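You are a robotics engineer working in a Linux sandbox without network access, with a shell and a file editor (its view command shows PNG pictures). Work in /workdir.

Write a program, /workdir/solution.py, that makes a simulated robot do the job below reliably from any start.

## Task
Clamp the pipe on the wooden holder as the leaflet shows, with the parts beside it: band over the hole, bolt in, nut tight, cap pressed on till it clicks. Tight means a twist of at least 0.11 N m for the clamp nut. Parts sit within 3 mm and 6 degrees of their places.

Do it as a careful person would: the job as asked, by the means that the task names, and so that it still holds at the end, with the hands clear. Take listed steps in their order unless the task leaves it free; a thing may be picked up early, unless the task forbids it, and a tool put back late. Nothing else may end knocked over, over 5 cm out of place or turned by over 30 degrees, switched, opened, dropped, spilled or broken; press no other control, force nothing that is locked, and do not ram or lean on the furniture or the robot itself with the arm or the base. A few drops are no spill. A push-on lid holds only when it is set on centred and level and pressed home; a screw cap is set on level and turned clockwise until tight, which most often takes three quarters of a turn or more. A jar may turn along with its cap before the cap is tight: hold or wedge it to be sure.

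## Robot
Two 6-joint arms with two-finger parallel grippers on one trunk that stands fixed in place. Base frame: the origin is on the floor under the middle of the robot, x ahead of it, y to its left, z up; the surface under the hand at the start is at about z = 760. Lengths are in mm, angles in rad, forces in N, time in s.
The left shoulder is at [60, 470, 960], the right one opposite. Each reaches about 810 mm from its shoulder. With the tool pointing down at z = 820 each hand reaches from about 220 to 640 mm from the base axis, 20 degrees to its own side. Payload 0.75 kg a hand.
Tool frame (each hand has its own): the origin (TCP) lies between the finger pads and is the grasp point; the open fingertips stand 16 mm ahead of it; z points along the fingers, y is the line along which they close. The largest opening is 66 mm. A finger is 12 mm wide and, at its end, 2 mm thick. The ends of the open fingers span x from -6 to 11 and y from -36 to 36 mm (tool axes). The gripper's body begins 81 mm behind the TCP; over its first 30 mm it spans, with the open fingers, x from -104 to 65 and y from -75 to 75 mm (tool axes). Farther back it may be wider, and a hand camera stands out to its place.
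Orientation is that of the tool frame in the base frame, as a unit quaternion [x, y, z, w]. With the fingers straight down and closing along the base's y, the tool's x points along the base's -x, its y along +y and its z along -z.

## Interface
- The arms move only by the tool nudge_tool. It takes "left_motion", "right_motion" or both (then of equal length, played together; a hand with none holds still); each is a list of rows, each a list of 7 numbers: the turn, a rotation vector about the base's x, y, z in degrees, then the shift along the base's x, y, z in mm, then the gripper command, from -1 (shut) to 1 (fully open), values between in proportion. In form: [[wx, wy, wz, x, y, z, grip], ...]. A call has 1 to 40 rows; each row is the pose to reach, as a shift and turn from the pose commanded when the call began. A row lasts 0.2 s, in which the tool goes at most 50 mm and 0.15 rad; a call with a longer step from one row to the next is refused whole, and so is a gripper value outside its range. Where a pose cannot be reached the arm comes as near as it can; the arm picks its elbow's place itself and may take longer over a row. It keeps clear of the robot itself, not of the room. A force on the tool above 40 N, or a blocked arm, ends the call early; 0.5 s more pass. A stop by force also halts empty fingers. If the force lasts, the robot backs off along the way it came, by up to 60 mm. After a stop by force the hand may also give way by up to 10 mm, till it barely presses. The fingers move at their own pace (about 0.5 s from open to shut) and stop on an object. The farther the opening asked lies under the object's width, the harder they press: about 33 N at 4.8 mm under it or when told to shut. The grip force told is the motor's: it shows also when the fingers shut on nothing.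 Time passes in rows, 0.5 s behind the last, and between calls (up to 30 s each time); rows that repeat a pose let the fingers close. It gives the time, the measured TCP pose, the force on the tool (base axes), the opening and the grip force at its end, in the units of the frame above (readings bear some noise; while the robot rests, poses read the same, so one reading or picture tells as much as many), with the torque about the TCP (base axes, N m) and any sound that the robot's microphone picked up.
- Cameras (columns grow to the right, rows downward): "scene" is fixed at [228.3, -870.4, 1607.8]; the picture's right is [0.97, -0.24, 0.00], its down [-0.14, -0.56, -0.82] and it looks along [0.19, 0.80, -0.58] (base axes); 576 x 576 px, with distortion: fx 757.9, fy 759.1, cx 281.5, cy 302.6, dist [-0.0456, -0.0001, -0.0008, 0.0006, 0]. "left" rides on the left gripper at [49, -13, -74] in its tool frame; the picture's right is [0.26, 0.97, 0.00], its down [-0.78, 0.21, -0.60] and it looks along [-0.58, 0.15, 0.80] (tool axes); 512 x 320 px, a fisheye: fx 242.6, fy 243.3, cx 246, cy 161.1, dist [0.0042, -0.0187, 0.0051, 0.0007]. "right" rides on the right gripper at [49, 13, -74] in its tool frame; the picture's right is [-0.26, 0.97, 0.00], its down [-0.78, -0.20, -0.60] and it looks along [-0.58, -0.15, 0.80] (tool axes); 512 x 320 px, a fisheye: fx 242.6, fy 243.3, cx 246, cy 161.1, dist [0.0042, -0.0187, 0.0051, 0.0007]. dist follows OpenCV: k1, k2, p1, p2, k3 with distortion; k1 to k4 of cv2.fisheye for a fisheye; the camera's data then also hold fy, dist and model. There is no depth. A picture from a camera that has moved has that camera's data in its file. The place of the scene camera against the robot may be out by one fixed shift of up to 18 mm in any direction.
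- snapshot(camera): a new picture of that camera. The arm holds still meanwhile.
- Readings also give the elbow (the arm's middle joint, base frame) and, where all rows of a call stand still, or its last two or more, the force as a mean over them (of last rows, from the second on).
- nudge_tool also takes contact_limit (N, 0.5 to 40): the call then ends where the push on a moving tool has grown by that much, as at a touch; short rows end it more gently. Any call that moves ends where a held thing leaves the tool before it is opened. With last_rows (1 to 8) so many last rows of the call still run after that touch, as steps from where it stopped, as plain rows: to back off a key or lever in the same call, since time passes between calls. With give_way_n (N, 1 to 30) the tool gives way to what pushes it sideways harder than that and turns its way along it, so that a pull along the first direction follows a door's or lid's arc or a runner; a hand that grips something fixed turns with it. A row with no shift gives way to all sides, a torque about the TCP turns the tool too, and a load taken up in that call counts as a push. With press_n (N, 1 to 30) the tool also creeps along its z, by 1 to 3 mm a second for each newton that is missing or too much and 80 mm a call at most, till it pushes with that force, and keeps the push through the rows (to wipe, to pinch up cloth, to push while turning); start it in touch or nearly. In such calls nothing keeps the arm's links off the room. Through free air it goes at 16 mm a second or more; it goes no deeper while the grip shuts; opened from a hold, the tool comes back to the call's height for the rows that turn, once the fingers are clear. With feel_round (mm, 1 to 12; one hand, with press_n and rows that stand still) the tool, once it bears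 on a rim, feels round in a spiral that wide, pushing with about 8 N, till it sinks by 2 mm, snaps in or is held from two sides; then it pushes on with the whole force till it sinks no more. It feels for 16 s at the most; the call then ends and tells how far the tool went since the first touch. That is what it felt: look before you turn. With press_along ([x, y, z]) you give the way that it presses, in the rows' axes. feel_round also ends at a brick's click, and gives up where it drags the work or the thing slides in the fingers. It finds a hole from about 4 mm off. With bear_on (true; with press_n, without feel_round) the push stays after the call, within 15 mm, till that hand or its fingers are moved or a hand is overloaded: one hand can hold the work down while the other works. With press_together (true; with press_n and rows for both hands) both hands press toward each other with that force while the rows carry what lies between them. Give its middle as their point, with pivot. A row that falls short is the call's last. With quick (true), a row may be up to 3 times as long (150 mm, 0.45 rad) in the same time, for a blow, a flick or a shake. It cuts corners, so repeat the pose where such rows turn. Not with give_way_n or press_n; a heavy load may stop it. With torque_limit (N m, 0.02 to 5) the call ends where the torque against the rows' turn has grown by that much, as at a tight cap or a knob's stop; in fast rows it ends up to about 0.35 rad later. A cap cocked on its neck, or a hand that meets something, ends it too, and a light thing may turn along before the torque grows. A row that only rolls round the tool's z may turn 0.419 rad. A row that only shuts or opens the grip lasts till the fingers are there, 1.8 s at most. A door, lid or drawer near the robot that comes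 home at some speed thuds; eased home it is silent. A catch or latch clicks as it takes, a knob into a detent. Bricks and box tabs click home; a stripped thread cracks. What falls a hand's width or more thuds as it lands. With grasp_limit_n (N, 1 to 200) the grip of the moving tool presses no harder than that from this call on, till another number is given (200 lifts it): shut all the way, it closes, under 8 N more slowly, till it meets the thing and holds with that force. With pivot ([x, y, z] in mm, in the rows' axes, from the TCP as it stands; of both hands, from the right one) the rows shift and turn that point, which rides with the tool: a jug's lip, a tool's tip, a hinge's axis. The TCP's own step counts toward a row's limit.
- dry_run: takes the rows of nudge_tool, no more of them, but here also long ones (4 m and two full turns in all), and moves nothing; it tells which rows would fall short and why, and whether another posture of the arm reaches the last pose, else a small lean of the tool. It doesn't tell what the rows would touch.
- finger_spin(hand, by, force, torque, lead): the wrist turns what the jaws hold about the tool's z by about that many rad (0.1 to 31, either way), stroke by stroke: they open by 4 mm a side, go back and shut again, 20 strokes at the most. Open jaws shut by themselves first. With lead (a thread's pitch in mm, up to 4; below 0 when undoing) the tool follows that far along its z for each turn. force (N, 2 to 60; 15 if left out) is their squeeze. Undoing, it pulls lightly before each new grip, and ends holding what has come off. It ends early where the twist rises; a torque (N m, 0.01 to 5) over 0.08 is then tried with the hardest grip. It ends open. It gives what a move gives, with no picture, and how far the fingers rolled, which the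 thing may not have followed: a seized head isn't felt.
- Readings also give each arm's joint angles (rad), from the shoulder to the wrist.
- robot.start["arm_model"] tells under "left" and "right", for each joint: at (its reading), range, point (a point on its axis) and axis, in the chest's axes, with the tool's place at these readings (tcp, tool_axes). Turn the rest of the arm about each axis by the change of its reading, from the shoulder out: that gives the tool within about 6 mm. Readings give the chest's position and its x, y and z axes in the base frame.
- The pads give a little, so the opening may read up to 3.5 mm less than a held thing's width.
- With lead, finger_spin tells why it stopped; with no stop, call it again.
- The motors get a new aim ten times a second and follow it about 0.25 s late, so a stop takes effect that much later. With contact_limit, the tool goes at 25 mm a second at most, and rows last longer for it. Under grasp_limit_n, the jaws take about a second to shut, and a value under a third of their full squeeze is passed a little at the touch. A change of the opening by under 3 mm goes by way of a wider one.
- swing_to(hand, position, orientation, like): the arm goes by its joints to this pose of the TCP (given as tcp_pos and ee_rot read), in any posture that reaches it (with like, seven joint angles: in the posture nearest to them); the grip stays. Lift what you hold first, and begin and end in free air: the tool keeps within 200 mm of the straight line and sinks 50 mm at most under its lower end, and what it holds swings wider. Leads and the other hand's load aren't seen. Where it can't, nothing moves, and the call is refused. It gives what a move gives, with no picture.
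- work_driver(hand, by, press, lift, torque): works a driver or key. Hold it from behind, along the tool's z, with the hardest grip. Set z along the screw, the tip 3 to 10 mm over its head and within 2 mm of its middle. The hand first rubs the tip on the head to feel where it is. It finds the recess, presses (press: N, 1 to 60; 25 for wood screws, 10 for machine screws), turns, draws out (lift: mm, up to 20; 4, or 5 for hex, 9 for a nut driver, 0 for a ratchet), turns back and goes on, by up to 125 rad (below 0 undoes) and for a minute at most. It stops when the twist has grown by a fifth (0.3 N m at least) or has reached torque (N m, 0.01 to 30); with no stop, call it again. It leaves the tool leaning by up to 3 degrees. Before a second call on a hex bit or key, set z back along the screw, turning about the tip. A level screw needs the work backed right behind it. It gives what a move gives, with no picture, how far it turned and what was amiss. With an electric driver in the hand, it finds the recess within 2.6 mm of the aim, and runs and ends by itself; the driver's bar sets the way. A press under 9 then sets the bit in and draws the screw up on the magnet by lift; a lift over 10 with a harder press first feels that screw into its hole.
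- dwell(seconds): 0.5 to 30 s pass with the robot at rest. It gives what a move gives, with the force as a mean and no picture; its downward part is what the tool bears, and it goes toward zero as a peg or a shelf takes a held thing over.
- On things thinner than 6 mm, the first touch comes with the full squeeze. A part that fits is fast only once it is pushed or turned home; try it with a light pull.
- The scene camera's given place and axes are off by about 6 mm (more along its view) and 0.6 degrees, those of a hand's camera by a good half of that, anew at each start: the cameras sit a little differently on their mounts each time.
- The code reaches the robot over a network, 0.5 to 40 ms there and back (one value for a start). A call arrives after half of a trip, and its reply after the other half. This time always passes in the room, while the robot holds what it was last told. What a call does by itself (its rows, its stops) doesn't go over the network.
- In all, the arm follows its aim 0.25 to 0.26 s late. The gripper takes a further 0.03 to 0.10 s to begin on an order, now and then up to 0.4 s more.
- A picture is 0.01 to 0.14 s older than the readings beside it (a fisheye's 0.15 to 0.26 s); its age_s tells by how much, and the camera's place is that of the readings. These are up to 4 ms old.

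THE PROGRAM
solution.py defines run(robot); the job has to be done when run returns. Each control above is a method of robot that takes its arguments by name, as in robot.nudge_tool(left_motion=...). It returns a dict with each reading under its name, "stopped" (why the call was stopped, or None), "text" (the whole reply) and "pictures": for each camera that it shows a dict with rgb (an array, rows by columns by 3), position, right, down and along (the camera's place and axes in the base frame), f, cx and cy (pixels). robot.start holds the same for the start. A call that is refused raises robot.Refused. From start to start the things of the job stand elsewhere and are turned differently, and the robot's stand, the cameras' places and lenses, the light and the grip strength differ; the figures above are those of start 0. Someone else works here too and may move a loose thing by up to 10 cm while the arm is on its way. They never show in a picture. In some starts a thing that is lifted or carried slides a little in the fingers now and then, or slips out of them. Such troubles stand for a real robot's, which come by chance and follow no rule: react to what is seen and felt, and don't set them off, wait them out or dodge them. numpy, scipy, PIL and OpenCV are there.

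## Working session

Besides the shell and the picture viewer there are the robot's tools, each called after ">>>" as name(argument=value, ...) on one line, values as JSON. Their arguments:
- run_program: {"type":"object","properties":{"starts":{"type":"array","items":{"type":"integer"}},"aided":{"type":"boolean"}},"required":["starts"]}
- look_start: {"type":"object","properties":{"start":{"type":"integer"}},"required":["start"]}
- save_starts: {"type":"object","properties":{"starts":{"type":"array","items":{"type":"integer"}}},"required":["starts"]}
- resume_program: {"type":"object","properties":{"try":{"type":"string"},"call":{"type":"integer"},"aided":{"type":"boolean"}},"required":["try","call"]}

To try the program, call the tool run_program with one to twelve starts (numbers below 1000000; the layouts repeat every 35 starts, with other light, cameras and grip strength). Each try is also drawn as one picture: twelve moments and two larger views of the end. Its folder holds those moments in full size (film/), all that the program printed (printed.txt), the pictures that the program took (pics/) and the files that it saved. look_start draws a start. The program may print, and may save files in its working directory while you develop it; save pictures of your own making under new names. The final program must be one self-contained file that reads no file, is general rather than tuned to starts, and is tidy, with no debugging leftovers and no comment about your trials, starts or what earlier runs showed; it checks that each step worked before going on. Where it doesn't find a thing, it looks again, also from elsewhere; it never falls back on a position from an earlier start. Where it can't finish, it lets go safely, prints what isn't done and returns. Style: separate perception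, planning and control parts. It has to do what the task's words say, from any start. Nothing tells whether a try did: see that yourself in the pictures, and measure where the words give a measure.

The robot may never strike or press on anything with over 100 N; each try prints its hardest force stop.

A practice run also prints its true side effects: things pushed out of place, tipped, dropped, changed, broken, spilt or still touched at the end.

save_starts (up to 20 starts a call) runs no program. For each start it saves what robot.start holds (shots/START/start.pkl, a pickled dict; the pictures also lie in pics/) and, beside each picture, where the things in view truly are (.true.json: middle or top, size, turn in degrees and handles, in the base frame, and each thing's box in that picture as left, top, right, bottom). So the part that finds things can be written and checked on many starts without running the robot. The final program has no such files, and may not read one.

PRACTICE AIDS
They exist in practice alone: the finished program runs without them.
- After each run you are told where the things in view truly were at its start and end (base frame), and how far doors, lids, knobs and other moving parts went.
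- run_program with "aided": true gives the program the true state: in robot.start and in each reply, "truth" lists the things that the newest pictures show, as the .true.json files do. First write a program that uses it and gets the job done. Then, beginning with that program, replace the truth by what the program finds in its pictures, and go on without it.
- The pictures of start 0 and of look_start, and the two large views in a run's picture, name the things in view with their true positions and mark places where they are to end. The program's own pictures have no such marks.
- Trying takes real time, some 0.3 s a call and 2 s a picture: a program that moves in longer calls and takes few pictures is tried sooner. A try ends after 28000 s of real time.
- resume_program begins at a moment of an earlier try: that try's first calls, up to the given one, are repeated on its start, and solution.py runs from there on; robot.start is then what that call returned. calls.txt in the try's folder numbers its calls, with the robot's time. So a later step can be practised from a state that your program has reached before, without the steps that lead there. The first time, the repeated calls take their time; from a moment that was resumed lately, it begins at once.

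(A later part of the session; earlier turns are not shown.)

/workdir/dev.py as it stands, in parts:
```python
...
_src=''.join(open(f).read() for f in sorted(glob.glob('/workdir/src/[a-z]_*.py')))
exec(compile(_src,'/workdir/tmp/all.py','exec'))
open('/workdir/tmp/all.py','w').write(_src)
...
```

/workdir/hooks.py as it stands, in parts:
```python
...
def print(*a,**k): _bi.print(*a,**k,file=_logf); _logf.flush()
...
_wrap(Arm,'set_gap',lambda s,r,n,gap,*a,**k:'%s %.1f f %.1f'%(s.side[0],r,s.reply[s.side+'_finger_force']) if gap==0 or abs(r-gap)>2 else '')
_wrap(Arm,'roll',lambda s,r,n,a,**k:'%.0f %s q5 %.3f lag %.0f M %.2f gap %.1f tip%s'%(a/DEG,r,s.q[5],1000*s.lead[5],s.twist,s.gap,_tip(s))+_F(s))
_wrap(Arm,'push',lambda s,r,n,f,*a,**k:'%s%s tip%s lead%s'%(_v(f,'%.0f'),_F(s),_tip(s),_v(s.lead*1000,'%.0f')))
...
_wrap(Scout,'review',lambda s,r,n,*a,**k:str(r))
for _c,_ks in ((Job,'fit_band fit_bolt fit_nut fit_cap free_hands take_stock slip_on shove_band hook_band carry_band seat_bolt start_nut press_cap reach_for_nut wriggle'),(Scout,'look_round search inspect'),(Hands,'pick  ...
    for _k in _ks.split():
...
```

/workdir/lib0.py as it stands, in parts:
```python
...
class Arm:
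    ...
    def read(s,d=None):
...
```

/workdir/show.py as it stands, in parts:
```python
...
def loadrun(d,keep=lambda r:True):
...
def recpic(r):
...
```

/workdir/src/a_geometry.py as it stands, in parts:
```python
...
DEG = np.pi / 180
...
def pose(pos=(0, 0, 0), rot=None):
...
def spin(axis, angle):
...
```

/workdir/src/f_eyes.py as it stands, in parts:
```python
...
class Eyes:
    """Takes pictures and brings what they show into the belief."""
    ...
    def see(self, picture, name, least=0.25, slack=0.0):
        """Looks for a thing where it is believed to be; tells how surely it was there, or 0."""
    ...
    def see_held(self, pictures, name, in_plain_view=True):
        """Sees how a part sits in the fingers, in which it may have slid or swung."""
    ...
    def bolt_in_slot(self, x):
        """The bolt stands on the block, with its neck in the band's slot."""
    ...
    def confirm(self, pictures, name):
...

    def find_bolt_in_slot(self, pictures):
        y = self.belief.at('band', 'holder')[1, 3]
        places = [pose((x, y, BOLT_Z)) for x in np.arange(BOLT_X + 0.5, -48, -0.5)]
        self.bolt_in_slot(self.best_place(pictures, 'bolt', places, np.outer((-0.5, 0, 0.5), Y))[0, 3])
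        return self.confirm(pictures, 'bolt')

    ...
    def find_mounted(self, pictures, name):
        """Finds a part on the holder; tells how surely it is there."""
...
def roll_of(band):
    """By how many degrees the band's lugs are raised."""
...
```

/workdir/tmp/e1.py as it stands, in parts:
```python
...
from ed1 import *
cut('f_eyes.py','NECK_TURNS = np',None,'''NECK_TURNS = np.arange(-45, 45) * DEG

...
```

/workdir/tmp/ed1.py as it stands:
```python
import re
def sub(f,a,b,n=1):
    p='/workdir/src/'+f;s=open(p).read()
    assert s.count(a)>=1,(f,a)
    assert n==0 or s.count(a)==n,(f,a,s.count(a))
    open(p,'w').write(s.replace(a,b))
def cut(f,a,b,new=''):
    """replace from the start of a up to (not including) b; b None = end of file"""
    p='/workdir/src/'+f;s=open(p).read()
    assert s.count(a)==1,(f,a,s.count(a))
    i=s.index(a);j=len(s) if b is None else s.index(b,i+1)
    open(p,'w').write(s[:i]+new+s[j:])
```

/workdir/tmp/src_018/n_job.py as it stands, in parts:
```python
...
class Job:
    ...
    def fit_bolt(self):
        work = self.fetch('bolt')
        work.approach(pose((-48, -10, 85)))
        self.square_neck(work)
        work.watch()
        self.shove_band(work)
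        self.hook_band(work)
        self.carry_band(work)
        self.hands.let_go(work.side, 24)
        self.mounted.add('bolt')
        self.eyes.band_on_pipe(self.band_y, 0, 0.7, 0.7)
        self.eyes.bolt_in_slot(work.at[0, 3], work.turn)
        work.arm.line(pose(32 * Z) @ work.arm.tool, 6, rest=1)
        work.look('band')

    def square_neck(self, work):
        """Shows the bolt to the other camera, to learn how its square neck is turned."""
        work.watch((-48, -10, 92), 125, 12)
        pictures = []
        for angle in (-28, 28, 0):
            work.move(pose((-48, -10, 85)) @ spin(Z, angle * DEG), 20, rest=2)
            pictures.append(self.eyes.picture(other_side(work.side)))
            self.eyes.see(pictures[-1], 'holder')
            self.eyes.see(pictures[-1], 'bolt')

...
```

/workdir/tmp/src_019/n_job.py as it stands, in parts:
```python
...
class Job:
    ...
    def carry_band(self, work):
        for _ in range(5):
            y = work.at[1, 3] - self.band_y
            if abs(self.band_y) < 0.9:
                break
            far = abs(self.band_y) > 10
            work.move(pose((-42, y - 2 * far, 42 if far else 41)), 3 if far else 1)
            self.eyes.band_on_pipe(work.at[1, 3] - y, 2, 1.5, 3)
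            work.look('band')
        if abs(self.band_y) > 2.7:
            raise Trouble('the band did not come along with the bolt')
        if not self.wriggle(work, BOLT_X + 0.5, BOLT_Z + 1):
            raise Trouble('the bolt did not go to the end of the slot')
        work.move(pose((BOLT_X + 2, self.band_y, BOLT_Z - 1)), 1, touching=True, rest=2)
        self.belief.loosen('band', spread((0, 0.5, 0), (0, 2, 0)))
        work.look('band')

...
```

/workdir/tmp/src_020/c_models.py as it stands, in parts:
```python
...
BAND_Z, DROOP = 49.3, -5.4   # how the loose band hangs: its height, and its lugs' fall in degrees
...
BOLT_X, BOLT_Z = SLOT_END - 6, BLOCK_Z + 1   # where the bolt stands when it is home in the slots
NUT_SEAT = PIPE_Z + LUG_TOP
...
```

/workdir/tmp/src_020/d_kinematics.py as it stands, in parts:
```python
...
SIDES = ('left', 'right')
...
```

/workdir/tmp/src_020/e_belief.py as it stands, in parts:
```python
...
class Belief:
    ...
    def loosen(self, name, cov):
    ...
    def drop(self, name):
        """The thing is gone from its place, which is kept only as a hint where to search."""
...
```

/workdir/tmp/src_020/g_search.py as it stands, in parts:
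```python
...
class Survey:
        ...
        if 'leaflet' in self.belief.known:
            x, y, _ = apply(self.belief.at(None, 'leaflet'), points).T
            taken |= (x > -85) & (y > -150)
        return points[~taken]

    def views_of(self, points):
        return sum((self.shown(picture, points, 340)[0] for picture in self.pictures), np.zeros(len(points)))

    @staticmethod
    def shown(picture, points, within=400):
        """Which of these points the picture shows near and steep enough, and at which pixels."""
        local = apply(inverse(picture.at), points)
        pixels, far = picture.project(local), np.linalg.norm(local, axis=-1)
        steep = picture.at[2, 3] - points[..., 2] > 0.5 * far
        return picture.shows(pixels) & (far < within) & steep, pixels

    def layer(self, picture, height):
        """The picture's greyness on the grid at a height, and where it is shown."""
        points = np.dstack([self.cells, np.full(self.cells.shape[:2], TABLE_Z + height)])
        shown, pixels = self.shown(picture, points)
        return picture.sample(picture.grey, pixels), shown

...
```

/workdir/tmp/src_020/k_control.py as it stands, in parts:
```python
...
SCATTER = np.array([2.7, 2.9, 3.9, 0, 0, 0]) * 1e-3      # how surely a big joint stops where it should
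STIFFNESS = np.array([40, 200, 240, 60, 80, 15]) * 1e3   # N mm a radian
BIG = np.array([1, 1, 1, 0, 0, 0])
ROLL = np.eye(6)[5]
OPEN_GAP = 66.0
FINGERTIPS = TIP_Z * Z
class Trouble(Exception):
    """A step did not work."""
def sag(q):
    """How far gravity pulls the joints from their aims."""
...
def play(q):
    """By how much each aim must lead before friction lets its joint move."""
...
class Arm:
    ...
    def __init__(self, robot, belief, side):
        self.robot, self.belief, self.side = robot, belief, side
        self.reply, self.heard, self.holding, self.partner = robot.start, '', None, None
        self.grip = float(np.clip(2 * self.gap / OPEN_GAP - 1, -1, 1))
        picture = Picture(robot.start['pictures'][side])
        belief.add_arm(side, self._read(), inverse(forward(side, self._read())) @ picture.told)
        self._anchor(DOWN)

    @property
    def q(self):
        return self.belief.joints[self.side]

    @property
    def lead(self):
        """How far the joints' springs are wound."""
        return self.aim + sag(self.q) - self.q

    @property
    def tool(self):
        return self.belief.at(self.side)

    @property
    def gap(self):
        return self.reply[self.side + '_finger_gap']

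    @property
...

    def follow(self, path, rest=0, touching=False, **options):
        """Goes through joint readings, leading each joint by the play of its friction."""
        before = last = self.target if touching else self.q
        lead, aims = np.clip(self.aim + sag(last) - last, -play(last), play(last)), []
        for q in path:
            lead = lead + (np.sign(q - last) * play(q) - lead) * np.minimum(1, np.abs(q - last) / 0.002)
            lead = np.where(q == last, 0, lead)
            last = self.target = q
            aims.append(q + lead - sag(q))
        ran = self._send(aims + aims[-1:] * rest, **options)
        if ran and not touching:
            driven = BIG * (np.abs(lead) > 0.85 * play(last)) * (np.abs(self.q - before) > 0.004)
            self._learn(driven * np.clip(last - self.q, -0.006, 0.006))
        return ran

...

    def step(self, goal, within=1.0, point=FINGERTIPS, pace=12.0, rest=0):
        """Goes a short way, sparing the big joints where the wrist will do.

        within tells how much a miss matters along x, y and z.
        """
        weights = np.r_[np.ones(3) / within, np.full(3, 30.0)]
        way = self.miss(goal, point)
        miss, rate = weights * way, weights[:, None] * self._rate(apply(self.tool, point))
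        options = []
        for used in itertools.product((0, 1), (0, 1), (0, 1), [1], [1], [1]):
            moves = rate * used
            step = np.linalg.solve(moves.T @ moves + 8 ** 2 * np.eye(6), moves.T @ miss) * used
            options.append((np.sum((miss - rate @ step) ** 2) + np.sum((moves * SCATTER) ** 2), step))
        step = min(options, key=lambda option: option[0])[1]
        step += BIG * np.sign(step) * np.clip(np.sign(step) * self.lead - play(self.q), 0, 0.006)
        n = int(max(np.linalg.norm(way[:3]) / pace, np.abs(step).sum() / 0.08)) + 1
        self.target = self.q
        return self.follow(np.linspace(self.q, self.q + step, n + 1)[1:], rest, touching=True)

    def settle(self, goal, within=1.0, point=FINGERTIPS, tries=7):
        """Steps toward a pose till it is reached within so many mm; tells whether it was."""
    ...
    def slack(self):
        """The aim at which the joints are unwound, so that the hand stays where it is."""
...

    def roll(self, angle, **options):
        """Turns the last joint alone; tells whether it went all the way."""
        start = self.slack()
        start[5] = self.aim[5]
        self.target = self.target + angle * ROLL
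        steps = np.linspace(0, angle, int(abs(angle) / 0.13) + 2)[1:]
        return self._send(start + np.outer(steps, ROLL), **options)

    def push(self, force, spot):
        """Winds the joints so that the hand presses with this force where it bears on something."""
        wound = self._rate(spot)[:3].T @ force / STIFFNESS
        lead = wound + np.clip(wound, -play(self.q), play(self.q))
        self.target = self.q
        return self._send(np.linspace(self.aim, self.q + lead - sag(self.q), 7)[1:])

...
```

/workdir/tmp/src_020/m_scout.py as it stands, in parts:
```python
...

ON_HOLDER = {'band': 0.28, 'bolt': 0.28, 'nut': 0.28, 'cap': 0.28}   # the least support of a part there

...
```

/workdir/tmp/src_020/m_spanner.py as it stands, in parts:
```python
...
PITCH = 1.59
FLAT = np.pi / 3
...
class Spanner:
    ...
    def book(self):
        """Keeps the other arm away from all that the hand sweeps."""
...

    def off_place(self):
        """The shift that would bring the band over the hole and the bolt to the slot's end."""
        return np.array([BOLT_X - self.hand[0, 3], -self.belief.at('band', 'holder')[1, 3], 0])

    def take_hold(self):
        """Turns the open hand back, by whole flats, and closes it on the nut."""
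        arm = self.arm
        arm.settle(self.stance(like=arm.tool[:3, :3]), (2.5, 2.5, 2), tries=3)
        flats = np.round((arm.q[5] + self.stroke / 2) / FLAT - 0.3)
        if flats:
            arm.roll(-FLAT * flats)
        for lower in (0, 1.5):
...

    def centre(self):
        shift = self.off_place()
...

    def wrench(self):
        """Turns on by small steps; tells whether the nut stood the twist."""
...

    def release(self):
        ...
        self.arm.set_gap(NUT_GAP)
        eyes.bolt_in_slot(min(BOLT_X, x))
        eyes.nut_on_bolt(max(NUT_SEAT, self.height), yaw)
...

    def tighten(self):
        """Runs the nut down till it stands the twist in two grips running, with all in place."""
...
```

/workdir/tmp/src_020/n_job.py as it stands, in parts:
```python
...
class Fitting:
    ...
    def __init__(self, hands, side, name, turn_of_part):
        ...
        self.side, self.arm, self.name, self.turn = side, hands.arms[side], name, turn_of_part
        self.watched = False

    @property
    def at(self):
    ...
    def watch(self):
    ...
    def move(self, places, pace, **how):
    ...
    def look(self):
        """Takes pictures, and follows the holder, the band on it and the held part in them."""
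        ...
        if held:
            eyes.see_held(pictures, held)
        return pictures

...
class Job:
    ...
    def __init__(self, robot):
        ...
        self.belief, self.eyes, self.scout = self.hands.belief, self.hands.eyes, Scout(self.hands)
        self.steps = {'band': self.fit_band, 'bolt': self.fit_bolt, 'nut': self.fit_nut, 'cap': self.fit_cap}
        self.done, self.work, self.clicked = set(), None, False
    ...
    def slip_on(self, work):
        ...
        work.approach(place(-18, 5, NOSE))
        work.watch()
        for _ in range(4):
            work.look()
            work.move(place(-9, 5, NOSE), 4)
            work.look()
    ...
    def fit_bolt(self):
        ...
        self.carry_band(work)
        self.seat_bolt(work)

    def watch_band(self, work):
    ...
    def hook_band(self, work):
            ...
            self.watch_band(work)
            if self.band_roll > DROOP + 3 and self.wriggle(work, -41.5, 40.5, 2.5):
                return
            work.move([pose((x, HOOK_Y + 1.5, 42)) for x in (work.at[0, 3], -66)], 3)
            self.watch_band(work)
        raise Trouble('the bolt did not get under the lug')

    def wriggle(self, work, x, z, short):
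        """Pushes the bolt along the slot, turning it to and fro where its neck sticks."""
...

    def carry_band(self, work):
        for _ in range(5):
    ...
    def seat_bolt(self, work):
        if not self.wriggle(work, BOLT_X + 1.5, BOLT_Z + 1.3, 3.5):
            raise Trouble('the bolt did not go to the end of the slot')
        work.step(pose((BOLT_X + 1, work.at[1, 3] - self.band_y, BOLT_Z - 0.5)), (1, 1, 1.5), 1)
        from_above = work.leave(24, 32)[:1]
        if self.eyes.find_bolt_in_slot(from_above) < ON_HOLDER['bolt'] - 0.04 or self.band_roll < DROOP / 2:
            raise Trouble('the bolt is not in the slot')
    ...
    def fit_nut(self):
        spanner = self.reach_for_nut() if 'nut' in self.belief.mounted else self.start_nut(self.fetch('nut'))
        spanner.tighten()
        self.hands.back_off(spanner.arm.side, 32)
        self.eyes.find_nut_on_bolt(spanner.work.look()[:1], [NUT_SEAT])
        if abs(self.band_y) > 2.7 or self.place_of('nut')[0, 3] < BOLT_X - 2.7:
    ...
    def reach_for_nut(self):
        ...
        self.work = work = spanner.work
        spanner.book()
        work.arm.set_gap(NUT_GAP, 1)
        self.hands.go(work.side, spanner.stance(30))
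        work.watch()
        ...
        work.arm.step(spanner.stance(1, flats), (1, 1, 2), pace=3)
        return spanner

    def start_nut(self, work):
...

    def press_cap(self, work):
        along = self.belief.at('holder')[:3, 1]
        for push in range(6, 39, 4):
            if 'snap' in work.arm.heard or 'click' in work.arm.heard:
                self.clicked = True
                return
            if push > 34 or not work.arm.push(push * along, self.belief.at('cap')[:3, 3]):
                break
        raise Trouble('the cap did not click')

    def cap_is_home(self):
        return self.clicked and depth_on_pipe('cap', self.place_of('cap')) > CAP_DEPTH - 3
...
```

```bash
cd /workdir; cat > tmp/e2.py <<'EOF'
import sys;sys.path.insert(0,'/workdir/tmp')
from ed1 import *
K='k_control.py'
sub(K,"STIFFNESS = np.array([40, 200, 240, 60, 80, 15]) * 1e3   # N mm a radian","STIFFNESS = np.array([72, 360, 430, 108, 144, 27]) * 1e3   # N mm a radian\nMOST_LEAD = 0.13   # a joint that trails its aim by much more counts as blocked")
sub(K,"ROLL = np.eye(6)[5]","WAIST, ROLL = np.eye(6)[[0, 5]]")
sub(K,'''    def follow(self, path, rest=0, touching=False, **options):
        """Goes through joint readings, leading each joint by the play of its friction."""''','''    def follow(self, path, rest=0, touching=False, bias=0.0, **options):
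        """Goes through joint readings, leading each joint by the play of its friction, and by bias."""''')
sub(K,"aims.append(q + lead - sag(q))","aims.append(q + lead + bias - sag(q))")
sub(K,"def step(self, goal, within=1.0, point=FINGERTIPS, pace=12.0, rest=0):","def step(self, goal, within=1.0, point=FINGERTIPS, pace=12.0, rest=0, bias=0.0):")
sub(K,"rest, touching=True)\n\n    def settle","rest, True, bias)\n\n    def settle")
sub(K,'''    def roll(self, angle, **options):
        """Turns the last joint alone; tells whether it went all the way."""
        start = self.slack()
''','''    def roll(self, angle, bias=0.0, **options):
        """Turns the last joint alone; tells whether it went all the way."""
        start = self.slack() + bias
''')
sub(K,"lead = wound + np.clip(wound, -play(self.q), play(self.q))","lead = np.clip(wound + np.clip(wound, -play(self.q), play(self.q)), -MOST_LEAD, MOST_LEAD)")

S='m_spanner.py'
cut(S,'    def off_place(self):','    def take_hold','''    @property
    def band_y(self):
        return self.belief.at('band', 'holder')[1, 3]

    @property
    def inward(self):
        """The bias of the waist that keeps the bolt lightly against the slot's end."""
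        return -0.02 * np.sign(self.arm.q[0]) * WAIST

''')
cut(S,'    def centre(self):','    def wrench','''    def centre(self, bias=0.0):
        """Slides the band toward the hole by the nut."""
        shift = -self.band_y * self.belief.at('holder')[:3, 1]
        self.arm.step(pose(shift) @ self.arm.tool, (2, 1, 2), pace=2, rest=1, bias=bias)

''')
sub(S,"eyes.bolt_in_slot(min(BOLT_X, x))","eyes.bolt_in_slot(min(BOLT_X, x + 2))")
cut(S,'    def tighten(self):',None,'''    def loosen(self):
        self.take_hold()
        self.arm.roll(-FLAT)
        self.height += PITCH / 6
        self.release()

    def tighten(self):
        """Runs the nut down till it stands the twist in two grips running."""
        arm, firm = self.arm, 0
        for _ in range(int(16 * np.pi / self.stroke) + 6):
            self.take_hold()
            if not firm and abs(self.band_y) > 1:
                self.centre(self.inward)
            before = arm.q[5]
            stiff = firm or not arm.roll(min(self.stroke, 2.7 - before), self.inward, torque_limit=0.1)
            self.height -= PITCH * (arm.q[5] - before) / (2 * np.pi)
            low = self.height - NUT_SEAT
            firm = firm + 1 if (stiff and low < 3.5 or low < -0.8) and self.wrench() else 0
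            self.release()
            if firm > 1:
                return
        raise Trouble('the nut did not get tight')

    def true_up(self):
        """Takes the tight nut as a handle, and leaves the band right over the hole."""
        for _ in range(3):
            if abs(self.band_y) < 1.5:
                return
            self.take_hold()
            for _ in range(4):
                self.centre()
                self.work.look()
                if abs(self.band_y) < 0.8:
                    break
            self.release()
''')

J='n_job.py'
sub(J,"        self.watched = False\n","        self.watched, self.in_plain_view = False, True\n")
sub(J,"eyes.see_held(pictures, held)","eyes.see_held(pictures, held, self.in_plain_view)")
sub(J,'''            work.watch()
            work.move(pose(3 * Z) @ work.at, 1.5)
            work.look()
''','''            work.in_plain_view = False
            work.watch()
            work.move(pose(2 * Z) @ work.at, 1.5)
            self.square_neck(work)
            work.look()
''')
sub(J,'''            if self.band_roll > DROOP + 3 and self.wriggle(work, -41.5, 40.5, 2.5):
                return
''','''            if self.band_roll > DROOP + 3:
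                work.in_plain_view = False
                work.step(pose((-41.5, self.band_y, 40.5)))
                self.watch_band(work)
                if work.at[0, 3] > -45:
                    return
''')
sub(J,'''for x in (work.at[0, 3], -66)], 3)
''','''for x in (work.at[0, 3], -66)], 3)
            work.in_plain_view = True
''')
cut(J,'    def wriggle(self','    def carry_band','''    @staticmethod
    def square_neck(work):
        """Turns the bolt to and fro, so that the slot's sides set its neck square in the fingers."""
        work.move([work.at @ spin(Z, angle * DEG) for angle in (9, -9, 0)], 5)

''')
cut(J,"        if not self.wriggle(work, BOLT_X + 1.5","        from_above",'''        y = work.at[1, 3] - self.band_y
        work.step(pose((BOLT_X - 2.5, y, BOLT_Z + 1.3)))
        if work.at[0, 3] < BOLT_X - 5:
            self.square_neck(work)
        work.step(pose((BOLT_X + 1, y, BOLT_Z + 1)))
        work.step(pose((min(BOLT_X + 0.5, work.at[0, 3] + 1), y, BOLT_Z - 0.5)), (1, 1, 1.5), 1)
''')
sub(J,"< ON_HOLDER['bolt'] - 0.04 or","< ON_HOLDER['bolt'] or")
sub(J,"        spanner.tighten()\n","        spanner.tighten()\n        spanner.true_up()\n")
sub(J,"pace=3)\n        return spanner","pace=3)\n        spanner.loosen()\n        return spanner")
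sub(J,"        spanner.book()\n        work.watch()\n        for beside","        work.in_plain_view = False\n        spanner.book()\n        work.watch()\n        for beside")
cut(J,"    def press_cap(self","    def cap_is_home",'''    def press_cap(self, work):
        along = self.belief.at('holder')[:3, 1]
        for force in (11, 18, 24, 31, 38, None):
            self.clicked = any(sound in work.arm.heard for sound in ('snap', 'click'))
            if self.clicked:
                return
            if force:
                work.arm.push(force * along, self.belief.at('cap')[:3, 3])
        raise Trouble('the cap did not click')

''')
sub('m_scout.py',"{'band': 0.28, 'bolt': 0.28, 'nut': 0.28, 'cap': 0.28}","{'band': 0.28, 'bolt': 0.2, 'nut': 0.21, 'cap': 0.28}")
EOF
python3 tmp/e2.py; sed -i "s/reach_for_nut wriggle/reach_for_nut square_neck/; s/(Spanner,'tighten wrench')/(Spanner,'tighten wrench true_up loosen')/" hooks.py
sed -i "s/_wrap(Arm,'roll',lambda s,r,n,a,\*\*k:/_wrap(Arm,'roll',lambda s,r,n,a,*b,**k:/" hooks.py
python3 - <<'EOF'
import re
p='/workdir/src/n_job.py';s=open(p).read()
s=s.replace("    @staticmethod\n    def square_neck(work):","    def square_neck(self, work):")
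s=s.replace("""        work.move([work.at @ spin(Z, angle * DEG) for angle in (9, -9, 0)], 5)
""","""        work.move([work.at @ spin(Z, angle * DEG) for angle in (9, -9, 0)], 5)
        self.watch_band(work)
""").replace("""            self.square_neck(work)
            work.look()
""","""            self.square_neck(work)
""")
open(p,'w').write(s)
EOF
python3 build.py hooks.py; python3 lint.py; cat dev.py | head -40; ls tmp/*.py | tr '\n' ' '
```

```text
unused globals ['run']
unused methods []
unused attrs []
unknown attribute picture DIRECTIONS 369
unknown attribute self CELL 1166
unknown attribute self DIRECTIONS 321
unknown attribute belief argmax 445
unknown attribute self CELL 1050
unknown attribute self CELL 1051
unknown attribute self CELL 1091
unknown attribute self CELL 1122
unknown attribute self DIRECTIONS 312
unknown attribute self CELL 1123
unknown attribute picture DIRECTIONS 369
lines 2583 longest 112
import glob,json,pickle,os,time
_src=''.join(open(f).read() for f in sorted(glob.glob('/workdir/src/[a-z]_*.py')))
exec(compile(_src,'/workdir/tmp/all.py','exec'))
open('/workdir/tmp/all.py','w').write(_src)
np.set_printoptions(precision=2,suppress=True,linewidth=200)
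def loadpic(f):
    j=json.load(open(f+'.json')); j['rgb']=cv2.imread(f+'.png')[...,::-1].copy(); return j
def draw(pic,items,sc=3,crop=None,size=None,label='',rot=True):
    """items: (solids, at, others[, colour])"""
    im=cv2.resize(pic.rgb[...,::-1].copy(),None,fx=sc,fy=sc,interpolation=cv2.INTER_CUBIC);allp=[]
    for it in items:
        e=Edges(it[0],inverse(it[1])[:3,3],it[2]);px=pic.project(apply(it[1],e.points));ok=pic.shows(px);allp.append(px)
        for p,o in zip(px,ok):
            cv2.circle(im,tuple(int(v) for v in ((p+.5)*sc-.5)*16),int(16*1.0),(it[3] if len(it)>3 else (0,0,255)) if o else (120,120,0),-1,cv2.LINE_AA,4)
    if crop is not None:
        c=np.vstack(allp[:1]).mean(0) if crop is True else crop
        im=cv2.getRectSubPix(im,(int(size[0]),int(size[1])),tuple(float(v) for v in np.round((np.array(c)+.5)*sc)+.5))
    if rot: im=im[::-1,::-1].copy()
    cv2.putText(im,label,(3,14),0,0.5,(0,0,0),3);cv2.putText(im,label,(3,14),0,0.5,(0,255,255),1)
    return im
def sheet(ims,cols,out='/workdir/tmp/a.png'):
    ims=list(ims)
    while len(ims)%cols: ims.append(ims[0]*0)
    cv2.imwrite(out,np.vstack([np.hstack(ims[i:i+cols]) for i in range(0,len(ims),cols)]))
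def calibrate_geometry(make,g,free,data,iters=4,verbose=True):
    """data: list of dict(pic,at,prior,cov,others,args); make(g,*args)->solids"""
    for it in range(iters):
        H=np.eye(len(free))*0.3;b=np.zeros(len(free));sup=[]
        for d in data:
            args=d.get('args',());S=make(g,*args);oth=d.get('others',())
            f=refine(d['pic'],S,d['at'],d['prior'],d['cov'],oth);d['at']=f.at;d['fit']=f;sup.append(f.support)
            eye=inverse(f.at)[:3,3];e=Edges(S,eye,oth);e.keep(d['pic'].shows(d['pic'].project(apply(f.at,e.points))))
            px,n,mo=linearise(d['pic'],e,f.at);rate=np.einsum('ni,nij->nj',n,mo)
            off,st=edge_candidates(d['pic'],e,px,n,5);bel=st/(1+(off/(2.5 if it<iters-2 else 1.3))**2)**2;k=bel.argmax(1);i=np.arange(len(k));w=bel[i,k]*e.weights;r=off[i,k]
            J=[]
            for name in free:
                g2=dict(g);g2[name]+=0.002;S2=make(g2,*args)
                P=np.vstack([x[0] for s in S2 if s.weight for x in s.edges(eye)]);P0=np.vstack([x[0] for s in S if s.weight for x in s.edges(eye)])
                if len(P)!=len(P0): J.append(np.zeros(len(px)));continue
                idx=np.abs(e.points[:,None]-P0[None]).sum(2).argmin(1) if name==free[0] or 'idx' not in d else d['idx'];d['idx']=idx
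tmp/all.py tmp/b1.py tmp/b2.py tmp/b3.py tmp/b5.py tmp/b6.py tmp/b7.py tmp/b8.py tmp/b9.py tmp/ba.py tmp/c1.py tmp/c2.py tmp/e1.py tmp/e2.py tmp/ed1.py tmp/f.py tmp/f1.py tmp/f2.py tmp/f3.py tmp/g1.py tmp/g2.py tmp/g3.py tmp/h1.py tmp/h2.py tmp/h3.py tmp/hooks_019.py tmp/k1.py tmp/k10.py tmp/k11.py tmp/k12.py tmp/k13.py tmp/k2.py tmp/k20.py tmp/k21.py tmp/k3.py tmp/k4.py tmp/k5.py tmp/k6.py tmp/k7.py tmp/k8.py tmp/k9.py tmp/lf.py tmp/n1.py tmp/n2.py tmp/n3.py tmp/n4.py tmp/p1.py tmp/p2.py tmp/p3.py tmp/p4.py tmp/p5.py tmp/s0.py tmp/s1.py tmp/s2.py tmp/s3.py tmp/t1.py 
```

```bash
cd /workdir; cat > tmp/r1.py <<'EOF'
from show import *
import copy
class A:
    def __init__(s,g): s.gap=g;s.holding=None
def eyes_of(r,which='after'):
    B=copy.deepcopy(r['before']);return Eyes(None,B,{s:A(r['gaps'][s]) for s in SIDES}),B
for run in sys.argv[1:]:
    R=loadrun('runs/'+run,lambda r:('review' in r['where'] or 'leave' in r['where'] or r['where'][-3:-1]==['fit_nut','look']) )
    for r in R:
        T=r['truth'];H=r['H']
        if 'band' not in T or abs(T['band']['centre'][1]-H[1])>15: continue
        on=lambda n: n in T and np.linalg.norm(np.subtract(T[n]['centre'],H)[:2]-(-35,0))<20
        p=recpic(r);p.side=r['side'];E,B=eyes_of(r)
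        E.see(p,'holder');out=[]
        for n in('bolt','nut'):
            if n in B.known: B.drop(n)
        for n in('band','bolt','nut'):
            out.append(E.find_mounted([p],n))
            if n=='band': roll=roll_of(B.at('band','holder'))
        print(run,r['no'],r['side'][0],[w for w in r['where'] if w in('review','fit_band','fit_bolt','fit_nut','fit_cap','seat_bolt')][-1],'bolt' if on('bolt') else '-','nut' if on('nut') else '-',np.round(out,2),'roll %.1f'%roll,'nutz %.0f'%B.at('nut','holder')[2,3])
EOF
./py tmp/r1.py 020_start0 020_start3 020_start5 020_start18 020_start27 020_start33 2>&1 | sort -k5,6 -k4,4 -k3,3 | cut -c5-
```

```text
start0 107 l fit_band - - [0.29 0.   0.15] roll -4.3 nutz 54
start18 119 l fit_band - - [0.38 0.   0.18] roll -5.4 nutz 62
start27 121 l fit_band - - [0.31 0.   0.17] roll -5.3 nutz 54
start3 98 l fit_band - - [0.28 0.   0.  ] roll -4.1 nutz 54
start33 78 l fit_band - - [0.38 0.   0.15] roll -5.6 nutz 63
start5 90 l fit_band - - [0.34 0.   0.  ] roll -5.6 nutz 62
start0 108 r fit_band - - [0.35 0.16 0.3 ] roll -4.5 nutz 62
start18 118 r fit_band - - [0.29 0.   0.  ] roll -5.5 nutz 53
start27 122 r fit_band - - [0.36 0.19 0.18] roll -2.6 nutz 57
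start3 99 r fit_band - - [0.36 0.21 0.25] roll -3.5 nutz 58
start33 77 r fit_band - - [0.32 0.27 0.  ] roll -3.1 nutz 55
start5 89 r fit_band - - [0.37 0.   0.  ] roll -5.1 nutz 53
start18 228 l review bolt - [0.44 0.   0.  ] roll -8.9 nutz 57
start18 230 l review bolt - [0.46 0.19 0.  ] roll -8.0 nutz 52
start18 232 l review bolt - [0.39 0.   0.15] roll -8.8 nutz 52
start18 586 l review bolt - [0.43 0.   0.19] roll -8.7 nutz 57
start18 588 l review bolt - [0.47 0.18 0.  ] roll -7.5 nutz 53
start18 590 l review bolt - [0.34 0.2  0.17] roll -7.6 nutz 54
start27 192 l review bolt - [0.4  0.24 0.17] roll -0.2 nutz 57
start27 194 l review bolt - [0.4  0.35 0.  ] roll 0.6 nutz 57
start27 196 l review bolt - [0.32 0.23 0.21] roll -1.7 nutz 62
start27 586 l review bolt - [0.4  0.26 0.15] roll -0.4 nutz 57
start27 588 l review bolt - [0.39 0.33 0.  ] roll 0.5 nutz 59
start27 590 l review bolt - [0.31 0.21 0.19] roll -2.2 nutz 62
start0 181 l seat_bolt bolt - [0.44 0.31 0.  ] roll -0.1 nutz 57
start27 186 l seat_bolt bolt - [0.35 0.42 0.21] roll -2.0 nutz 60
start3 210 l seat_bolt bolt - [0.46 0.29 0.15] roll -1.3 nutz 56
start33 152 l seat_bolt bolt - [0.33 0.18 0.27] roll -0.7 nutz 61
start5 162 l seat_bolt bolt - [0.29 0.2  0.23] roll -1.3 nutz 65
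start0 182 r seat_bolt bolt - [0.38 0.22 0.31] roll 1.7 nutz 58
start27 187 r seat_bolt bolt - [0.42 0.19 0.32] roll 0.9 nutz 63
start3 211 r seat_bolt bolt - [0.34 0.24 0.25] roll -0.1 nutz 58
start33 151 r seat_bolt bolt - [0.42 0.34 0.2 ] roll -0.6 nutz 67
start5 161 r seat_bolt bolt - [0.38 0.29 0.17] roll -1.6 nutz 58
start0 377 l fit_cap bolt nut [0.34 0.18 0.19] roll -0.8 nutz 65
start3 395 l fit_cap bolt nut [0.33 0.16 0.18] roll 1.2 nutz 57
start33 334 l fit_cap bolt nut [0.42 0.23 0.2 ] roll 0.2 nutz 57
start5 590 l fit_cap bolt nut [0.31 0.   0.17] roll 0.1 nutz 61
start0 376 r fit_cap bolt nut [0.37 0.   0.4 ] roll 0.8 nutz 57
start3 394 r fit_cap bolt nut [0.36 0.   0.39] roll 0.3 nutz 57
start33 333 r fit_cap bolt nut [0.3  0.17 0.44] roll 2.8 nutz 57
start5 589 r fit_cap bolt nut [0.35 0.17 0.4 ] roll 0.5 nutz 57
start5 548 r review bolt nut [0.42 0.18 0.24] roll -1.1 nutz 57
start5 550 r review bolt nut [0.39 0.21 0.34] roll 0.1 nutz 57
start5 552 r review bolt nut [0.43 0.21 0.25] roll -1.4 nutz 56
```

```bash
cd /workdir; cat > tmp/e3.py <<'EOF'
import sys;sys.path.insert(0,'/workdir/tmp')
from ed1 import *
sub('f_eyes.py','''    def find_bolt_in_slot(self, pictures):
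        y = self''','''    def find_bolt_in_slot(self, pictures):
        """Besides the bolt itself, it counts that its head keeps the band's lugs from drooping."""
        raised = np.clip(roll_of(self.belief.at('band', 'holder')) - DROOP / 2, -4, 2.5)
        y = self''')
sub('f_eyes.py',"return self.confirm(pictures, 'bolt')","return self.confirm(pictures, 'bolt') + 0.03 * raised")
sub('n_job.py',"< ON_HOLDER['bolt'] or self.band_roll < DROOP / 2:","< ON_HOLDER['bolt']:")
EOF
python3 tmp/e3.py; python3 build.py hooks.py
```

```text
(no output)
```

>>> run_program(starts=[2,4,11,14,25,18], aided=true)

```text
start 2: the program ran to its end; ended at 968 s after 650 calls; force stops 0; side effects: qc band is still touched; picture: runs/021_start2/film.png
truly, at the start (base frame, mm): steel band clamp middle [517.0, -202.0, 773.0], turned -128.0 degrees; short carriage bolt middle [435.0, -69.0, 775.0], turned 64.0 degrees; clamp nut middle [357.0, -28.0, 764.0], turned -120.0 degrees; white end cap middle [369.0, -178.0, 773.0], turned -124.0 degrees; tall socket middle [382.0, 36.0, 792.0], turned -97.0 degrees; clamp leaflet middle [676.0, 50.0, 854.0], turned -99.0 degrees; spare repair clamp sprung half middle [426.0, -681.0, 990.0], turned to 16.4 degrees (shut 0.0, open 60.0); spare repair clamp middle [420.0, -682.0, 965.0], turned -80.0 degrees
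truly, at the end (base frame, mm): steel band clamp middle [500.0, 11.0, 810.0], turned -90.0 degrees; short carriage bolt middle [482.0, 11.0, 813.0], turned 87.0 degrees; clamp nut middle [482.0, 11.0, 821.0], turned -94.0 degrees; white end cap middle [369.0, -178.0, 773.0], turned -124.0 degrees; tall socket middle [382.0, 36.0, 792.0], turned -97.0 degrees; clamp leaflet middle [676.0, 50.0, 854.0], turned -99.0 degrees
truly, parts that move: spare repair clamp sprung half turns from 0 (shut) to 60 (open) degrees: 16.4 at the start, 16.4 to 16.4 on the way, 16.4 at the end

start 4: the program ran to its end; ended at 796 s after 418 calls; force stops 0; side effects: none; picture: runs/021_start4/film.png
truly, at the start (base frame, mm): steel band clamp middle [592.0, -29.0, 773.0], turned -84.0 degrees; short carriage bolt middle [436.0, 192.0, 775.0], turned 98.0 degrees; clamp nut middle [488.0, 263.0, 764.0], turned 39.0 degrees; white end cap middle [515.0, -24.0, 773.0], turned 130.0 degrees; 3/8 inch hex nut middle [438.0, -594.0, 968.0], turned 120.0 degrees; carriage bolt middle [440.0, -597.0, 968.0], turned 120.0 degrees; small 7/16 inch socket middle [550.0, -630.0, 974.0], turned -90.0 degrees; sanding block middle [430.0, -810.0, 975.0], turned -82.0 degrees; large 3/4 inch socket middle [550.0, -690.0, 974.0], turned -50.0 degrees; spare repair clamp sprung half middle [476.0, -481.0, 990.0], turned to 16.4 degrees (shut 0.0, open 60.0); top tool cabinet drawer middle [456.0, -720.0, 872.0], slid to 0.0 (shut 0.0, open 375.0); tall socket middle [449.0, 315.0, 792.0], turned -108.0 degrees; marker pen middle [420.0, -950.0, 969.0], turned -20.0 degrees; torch middle [580.0, -880.0, 982.0], turned -105.0 degrees; steel parts dish middle [670.0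, -490.0, 981.0], turned -90.0 degrees; wire brush middle [710.0, -750.0, 980.0], turned -87.0 degrees
truly, at the end (base frame, mm): steel band clamp middle [550.0, 210.0, 810.0], turned -90.0 degrees; short carriage bolt middle [532.0, 210.0, 813.0], turned 89.0 degrees; clamp nut middle [532.0, 210.0, 821.0], turned -2.0 degrees; white end cap middle [566.0, 136.0, 810.0], turned 0.0 degrees; spare repair clamp sprung half middle [476.0, -481.0, 990.0], turned to 16.4 degrees (shut 0.0, open 60.0); spare repair clamp middle [470.0, -482.0, 965.0], turned -80.0 degrees; tall socket middle [449.0, 315.0, 792.0], turned -108.0 degrees; carriage bolt middle [440.0, -597.0, 968.0], turned 120.0 degrees; steel parts dish middle [670.0, -490.0, 981.0], turned -90.0 degrees
truly, parts that move: spare repair clamp sprung half turns from 0 (shut) to 60 (open) degrees: 16.4 at the start, 16.4 to 16.4 on the way, 16.4 at the end; top tool cabinet drawer slides from 0 (shut) to 375 (open) mm: 0 at the start, 0 to 0 on the way, 0 at the end; hose connector release collar slides from 0 (shut) to 4 (open) mm: -0 at the start, -0 to -0 on the way, -0 at the end

start 11: the program ran to its end; ended at 1077 s after 544 calls; force stops 1, the hardest at 40 N; side effects: none; picture: runs/021_start11/film.png
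truly, at the start (base frame, mm): steel band clamp middle [471.0, 38.0, 773.0], turned -128.0 degrees; short carriage bolt middle [358.0, 150.0, 775.0], turned -4.0 degrees; clamp nut middle [429.0, 122.0, 764.0], turned 89.0 degrees; white end cap middle [368.0, -101.0, 773.0], turned -91.0 degrees; tall socket middle [444.0, 256.0, 792.0], turned -112.0 degrees; clamp leaflet middle [679.0, 332.0, 854.0], turned -91.0 degrees
truly, at the end (base frame, mm): steel band clamp middle [500.0, 209.0, 810.0], turned -90.0 degrees; short carriage bolt middle [482.0, 210.0, 813.0], turned -4.0 degrees; clamp nut middle [482.0, 210.0, 821.0], turned 26.0 degrees; white end cap middle [516.0, 136.0, 810.0], turned 0.0 degrees; spare repair clamp sprung half middle [426.0, -481.0, 990.0], turned to 16.4 degrees (shut 0.0, open 60.0); spare repair clamp middle [420.0, -482.0, 965.0], turned -80.0 degrees; tall socket middle [444.0, 256.0, 792.0], turned -112.0 degrees; small 7/16 inch socket middle [500.0, -630.0, 974.0], turned -90.0 degrees; steel parts dish middle [620.0, -490.0, 981.0], turned -90.0 degrees; large 3/4 inch socket middle [500.0, -690.0, 974.0], turned -50.0 degrees; top tool cabinet drawer middle [406.0, -720.0, 872.0], slid to 0.0 (shut 0.0, open 375.0); clamp leaflet middle [679.0, 332.0, 854.0], turned -91.0 degrees
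truly, parts that move: top tool cabinet drawer slides from 0 (shut) to 375 (open) mm: 0 at the start, 0 to 0 on the way, 0 at the end; spare repair clamp sprung half turns from 0 (shut) to 60 (open) degrees: 16.4 at the start, 16.4 to 16.4 on the way, 16.4 at the end; red supply valve lever turns from 0 (shut) to 90 (open) degrees: 0 at the start, 0 to 0 on the way, 0 at the end; hose connector release collar slides from 0 (shut) to 4 (open) mm: -0 at the start, -0 to -0 on the way, -0 at the end

start 14: the program ran to its end; ended at 703 s after 354 calls; force stops 0; side effects: none; picture: runs/021_start14/film.png
truly, at the start (base frame, mm): steel band clamp middle [536.0, 40.0, 773.0], turned -109.0 degrees; short carriage bolt middle [394.0, 89.0, 775.0], turned -3.0 degrees; clamp nut middle [390.0, 134.0, 764.0], turned 102.0 degrees; white end cap middle [365.0, -20.0, 773.0], turned 133.0 degrees; tall socket middle [441.0, 305.0, 792.0], turned -94.0 degrees; clamp leaflet middle [665.0, 277.0, 854.0], turned -78.0 degrees; spare repair clamp sprung half middle [426.0, -481.0, 990.0], turned to 16.4 degrees (shut 0.0, open 60.0); spare repair clamp middle [420.0, -482.0, 965.0], turned -80.0 degrees
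truly, at the end (base frame, mm): steel band clamp middle [500.0, 212.0, 810.0], turned -90.0 degrees; short carriage bolt middle [482.0, 212.0, 813.0], turned -1.0 degrees; clamp nut middle [482.0, 212.0, 821.0], turned 56.0 degrees; white end cap middle [516.0, 136.0, 810.0], turned 0.0 degrees; spare repair clamp sprung half middle [426.0, -481.0, 990.0], turned to 16.4 degrees (shut 0.0, open 60.0); spare repair clamp middle [420.0, -482.0, 965.0], turned -80.0 degrees; tall socket middle [441.0, 305.0, 792.0], turned -94.0 degrees; small 7/16 inch socket middle [500.0, -630.0, 974.0], turned -90.0 degrees; steel parts dish middle [620.0, -490.0, 981.0], turned -90.0 degrees; large 3/4 inch socket middle [500.0, -690.0, 974.0], turned -50.0 degrees; clamp leaflet middle [665.0, 277.0, 854.0], turned -78.0 degrees; top tool cabinet drawer middle [406.0, -720.0, 872.0], slid to 0.0 (shut 0.0, open 375.0)
truly, parts that move: spare repair clamp sprung half turns from 0 (shut) to 60 (open) degrees: 16.4 at the start, 16.4 to 16.4 on the way, 16.4 at the end; top tool cabinet drawer slides from 0 (shut) to 375 (open) mm: 0 at the start, 0 to 0 on the way, 0 at the end; hose connector release collar slides from 0 (shut) to 4 (open) mm: -0 at the start, -0 to -0 on the way, -0 at the end

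start 25: the program ran to its end; ended at 1605 s after 650 calls; force stops 0; side effects: none; picture: runs/021_start25/film.png
truly, at the start (base frame, mm): steel band clamp middle [617.0, -82.0, 773.0], turned -95.0 degrees; short carriage bolt middle [433.0, 43.0, 775.0], turned -49.0 degrees; clamp nut middle [419.0, 207.0, 764.0], turned 74.0 degrees; white end cap middle [430.0, -40.0, 773.0], turned 104.0 degrees; tall socket middle [459.0, 220.0, 792.0], turned -104.0 degrees
truly, at the end (base frame, mm): steel band clamp middle [550.0, 187.0, 810.0], turned -90.0 degrees; short carriage bolt middle [526.0, 187.0, 813.0], turned 1.0 degrees; clamp nut middle [526.0, 187.0, 822.0], turned 176.0 degrees; white end cap middle [456.0, -90.0, 773.0], turned 106.0 degrees; clamp leaflet middle [718.0, 173.0, 854.0], turned -101.0 degrees; tall socket middle [459.0, 220.0, 792.0], turned -104.0 degrees; green water hose middle [934.0, -118.0, 785.0]
truly, parts that move: spare repair clamp sprung half turns from 0 (shut) to 60 (open) degrees: 16.4 at the start, 16.4 to 16.4 on the way, 16.4 at the end; blue bleed cock turns from 0 (shut) to 90 (open) degrees: 0 at the start, 0 to 0 on the way, 0 at the end

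start 18: the program ran to its end; ended at 774 s after 382 calls; force stops 0; side effects: none; picture: runs/021_start18/film.png
truly, at the start (base frame, mm): steel band clamp middle [499.0, -80.0, 773.0], turned -83.0 degrees; short carriage bolt middle [349.0, -6.0, 775.0], turned 117.0 degrees; clamp nut middle [306.0, 113.0, 764.0], turned -154.0 degrees; white end cap middle [324.0, -121.0, 773.0], turned -113.0 degrees; tall socket middle [378.0, 126.0, 792.0], turned -72.0 degrees; clamp leaflet middle [629.0, 31.0, 854.0], turned -90.0 degrees
truly, at the end (base frame, mm): steel band clamp middle [450.0, 112.0, 810.0], turned -90.0 degrees; short carriage bolt middle [432.0, 112.0, 813.0], turned 178.0 degrees; clamp nut middle [432.0, 112.0, 821.0], turned 162.0 degrees; white end cap middle [466.0, 36.0, 810.0], turned 0.0 degrees; spare repair clamp middle [370.0, -582.0, 965.0], turned -80.0 degrees; tall socket middle [378.0, 126.0, 792.0], turned -72.0 degrees; carriage bolt middle [339.0, -697.0, 968.0], turned 120.0 degrees; 3/8 inch hex nut middle [338.0, -694.0, 968.0], turned 120.0 degrees; steel parts dish middle [570.0, -590.0, 981.0], turned -90.0 degrees
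truly, parts that move: spare repair clamp sprung half turns from 0 (shut) to 60 (open) degrees: 16.4 at the start, 16.4 to 16.4 on the way, 16.4 at the end
```

```bash
cd /workdir; for s in 2 4 11 14 25 18; do echo == $s; grep -E "Setback|END|Not done|clamped|CAPPED|MOVED|Trace|^FIT_|^SEARCH|^TAKE|review|^SQUARE|^TRUE|^TIGHT|^PUT|force" runs/021_start$s/log.txt | cut -c1-140 | tr '\n' ';' | sed 's/  */ /g'; echo; done
```

```text
== 2
SEARCH #10 t39;FIT_BAND #30 t115;FIT_BOLT #70 t228; MOVED bolt [435.0, -69.0, 775.0] -> [357.0, -119.0, 775.0] 59.0 0 at #73;SEARCH #74 t245;FIT_NUT #148 t477;TIGHTEN #190 t593;Setback: the fingers did not find the nut.;TAKE_STOCK nut #213 t650; #219 review {'band': np.True_, 'bolt': np.False_, 'nut': np.True_};FIT_NUT #219 t679;TIGHTEN #239 t743;TRUE_UP #633 t1594;CAPPED;END calls 650 wall 1624 cpu 109 mem 191 {'nudge_tool': (511, 1328), 'snapshot': (139, 179)};
== 4
SEARCH #10 t38;FIT_BAND #32 t128;PUT_DOWN right #51 t164;FIT_BOLT #106 t316;FIT_NUT #176 t515;PUT_DOWN left #194 t559;TIGHTEN #238 t688;TRUE_UP #330 t1017;FIT_CAP #348 t1048;PUT_DOWN left #367 t1097;The pipe is clamped.;END calls 418 wall 1233 cpu 94 mem 190 {'nudge_tool': (282, 963), 'snapshot': (136, 174)};
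== 11
SEARCH #10 t40;FIT_BAND #56 t250;FIT_BOLT #99 t380;Setback: the bolt is not home.;TAKE_STOCK bolt #165 t582; #172 review {'band': np.True_, 'bolt': np.True_};FIT_BOLT #172 t602;SQUARE_NECK #187 t650;FIT_NUT #201 t693; MOVED nut [429.0, 122.0, 764.0] -> [400.0, 192.0, 764.0] 91.0 0 at #204;SEARCH #205 t712;TIGHTEN #251 t847;TRUE_UP #341 t1193;FIT_CAP #357 t1228; #439 nudge_tool: stopped in row 6 (right hand): the force on the tool passed its limit at 40 N (the readings are from after the stop) (han;Setback: the cap did not click.;PUT_DOWN right #443 t1497;TAKE_STOCK cap #453 t1525; #459 review {'band': np.True_, 'bolt': np.True_, 'nut': np.True_};FIT_CAP #459 t1540;PUT_DOWN right #483 t1579; MOVED cap [340.0, 60.0, 777.0] -> [329.0, 60.0, 777.0] 0.0 90 at #490;The pipe is clamped.;END calls 544 wall 1707 cpu 131 mem 212 {'nudge_tool': (366, 1332), 'snapshot': (178, 235)};
== 14
SEARCH #10 t43;FIT_BAND #31 t138;FIT_BOLT #73 t242;SQUARE_NECK #134 t435;FIT_NUT #144 t469; MOVED nut [390.0, 134.0, 764.0] -> [418.0, 179.0, 764.0] 97.0 0 at #148;SEARCH #149 t485; MOVED nut [418.0, 180.0, 764.0] -> [436.0, 209.0, 764.0] 94.0 0 at #150;TIGHTEN #195 t599;TRUE_UP #291 t1013;FIT_CAP #310 t1053;The pipe is clamped.;END calls 354 wall 1177 cpu 87 mem 194 {'nudge_tool': (227, 915), 'snapshot': (127, 165)};
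== 25
SEARCH #10 t42;FIT_BAND #33 t136;PUT_DOWN right #49 t174; MOVED cap [430.0, -40.0, 773.0] -> [456.0, -90.0, 773.0] 106.0 0 at #60;Setback: the band slipped out of the fingers.;TAKE_STOCK band #78 t254; #78 review {};FIT_BAND #78 t254;SEARCH #78 t254;FIT_BOLT #151 t463;SQUARE_NECK #221 t663;FIT_NUT #231 t693;TIGHTEN #271 t812;Setback: the fingers did not find the nut.;TAKE_STOCK nut #403 t1225; #410 review {'band': np.True_, 'bolt': np.True_, 'nut': np.False_};FIT_NUT #410 t1251;SEARCH #410 t1251;SEARCH #499 t1589;Setback: the nut was not found.;TAKE_STOCK nut #625 t1982; #631 review {'band': np.True_, 'bolt': np.True_};FIT_NUT #631 t1998;SEARCH #631 t1998;CAPPED;END calls 650 wall 2049 cpu 170 mem 284 {'nudge_tool': (438, 1606), 'snapshot': (212, 270)};
== 18
SEARCH #10 t45;FIT_BAND #52 t208;FIT_BOLT #93 t336; MOVED bolt [349.0, -6.0, 775.0] -> [315.0, 59.0, 775.0] 122.0 0 at #96;SEARCH #97 t355;FIT_NUT #172 t574;TIGHTEN #211 t709;TRUE_UP #304 t1060;FIT_CAP #341 t1135;The pipe is clamped.;END calls 382 wall 1257 cpu 107 mem 204 {'nudge_tool': (239, 947), 'snapshot': (143, 191)};
```

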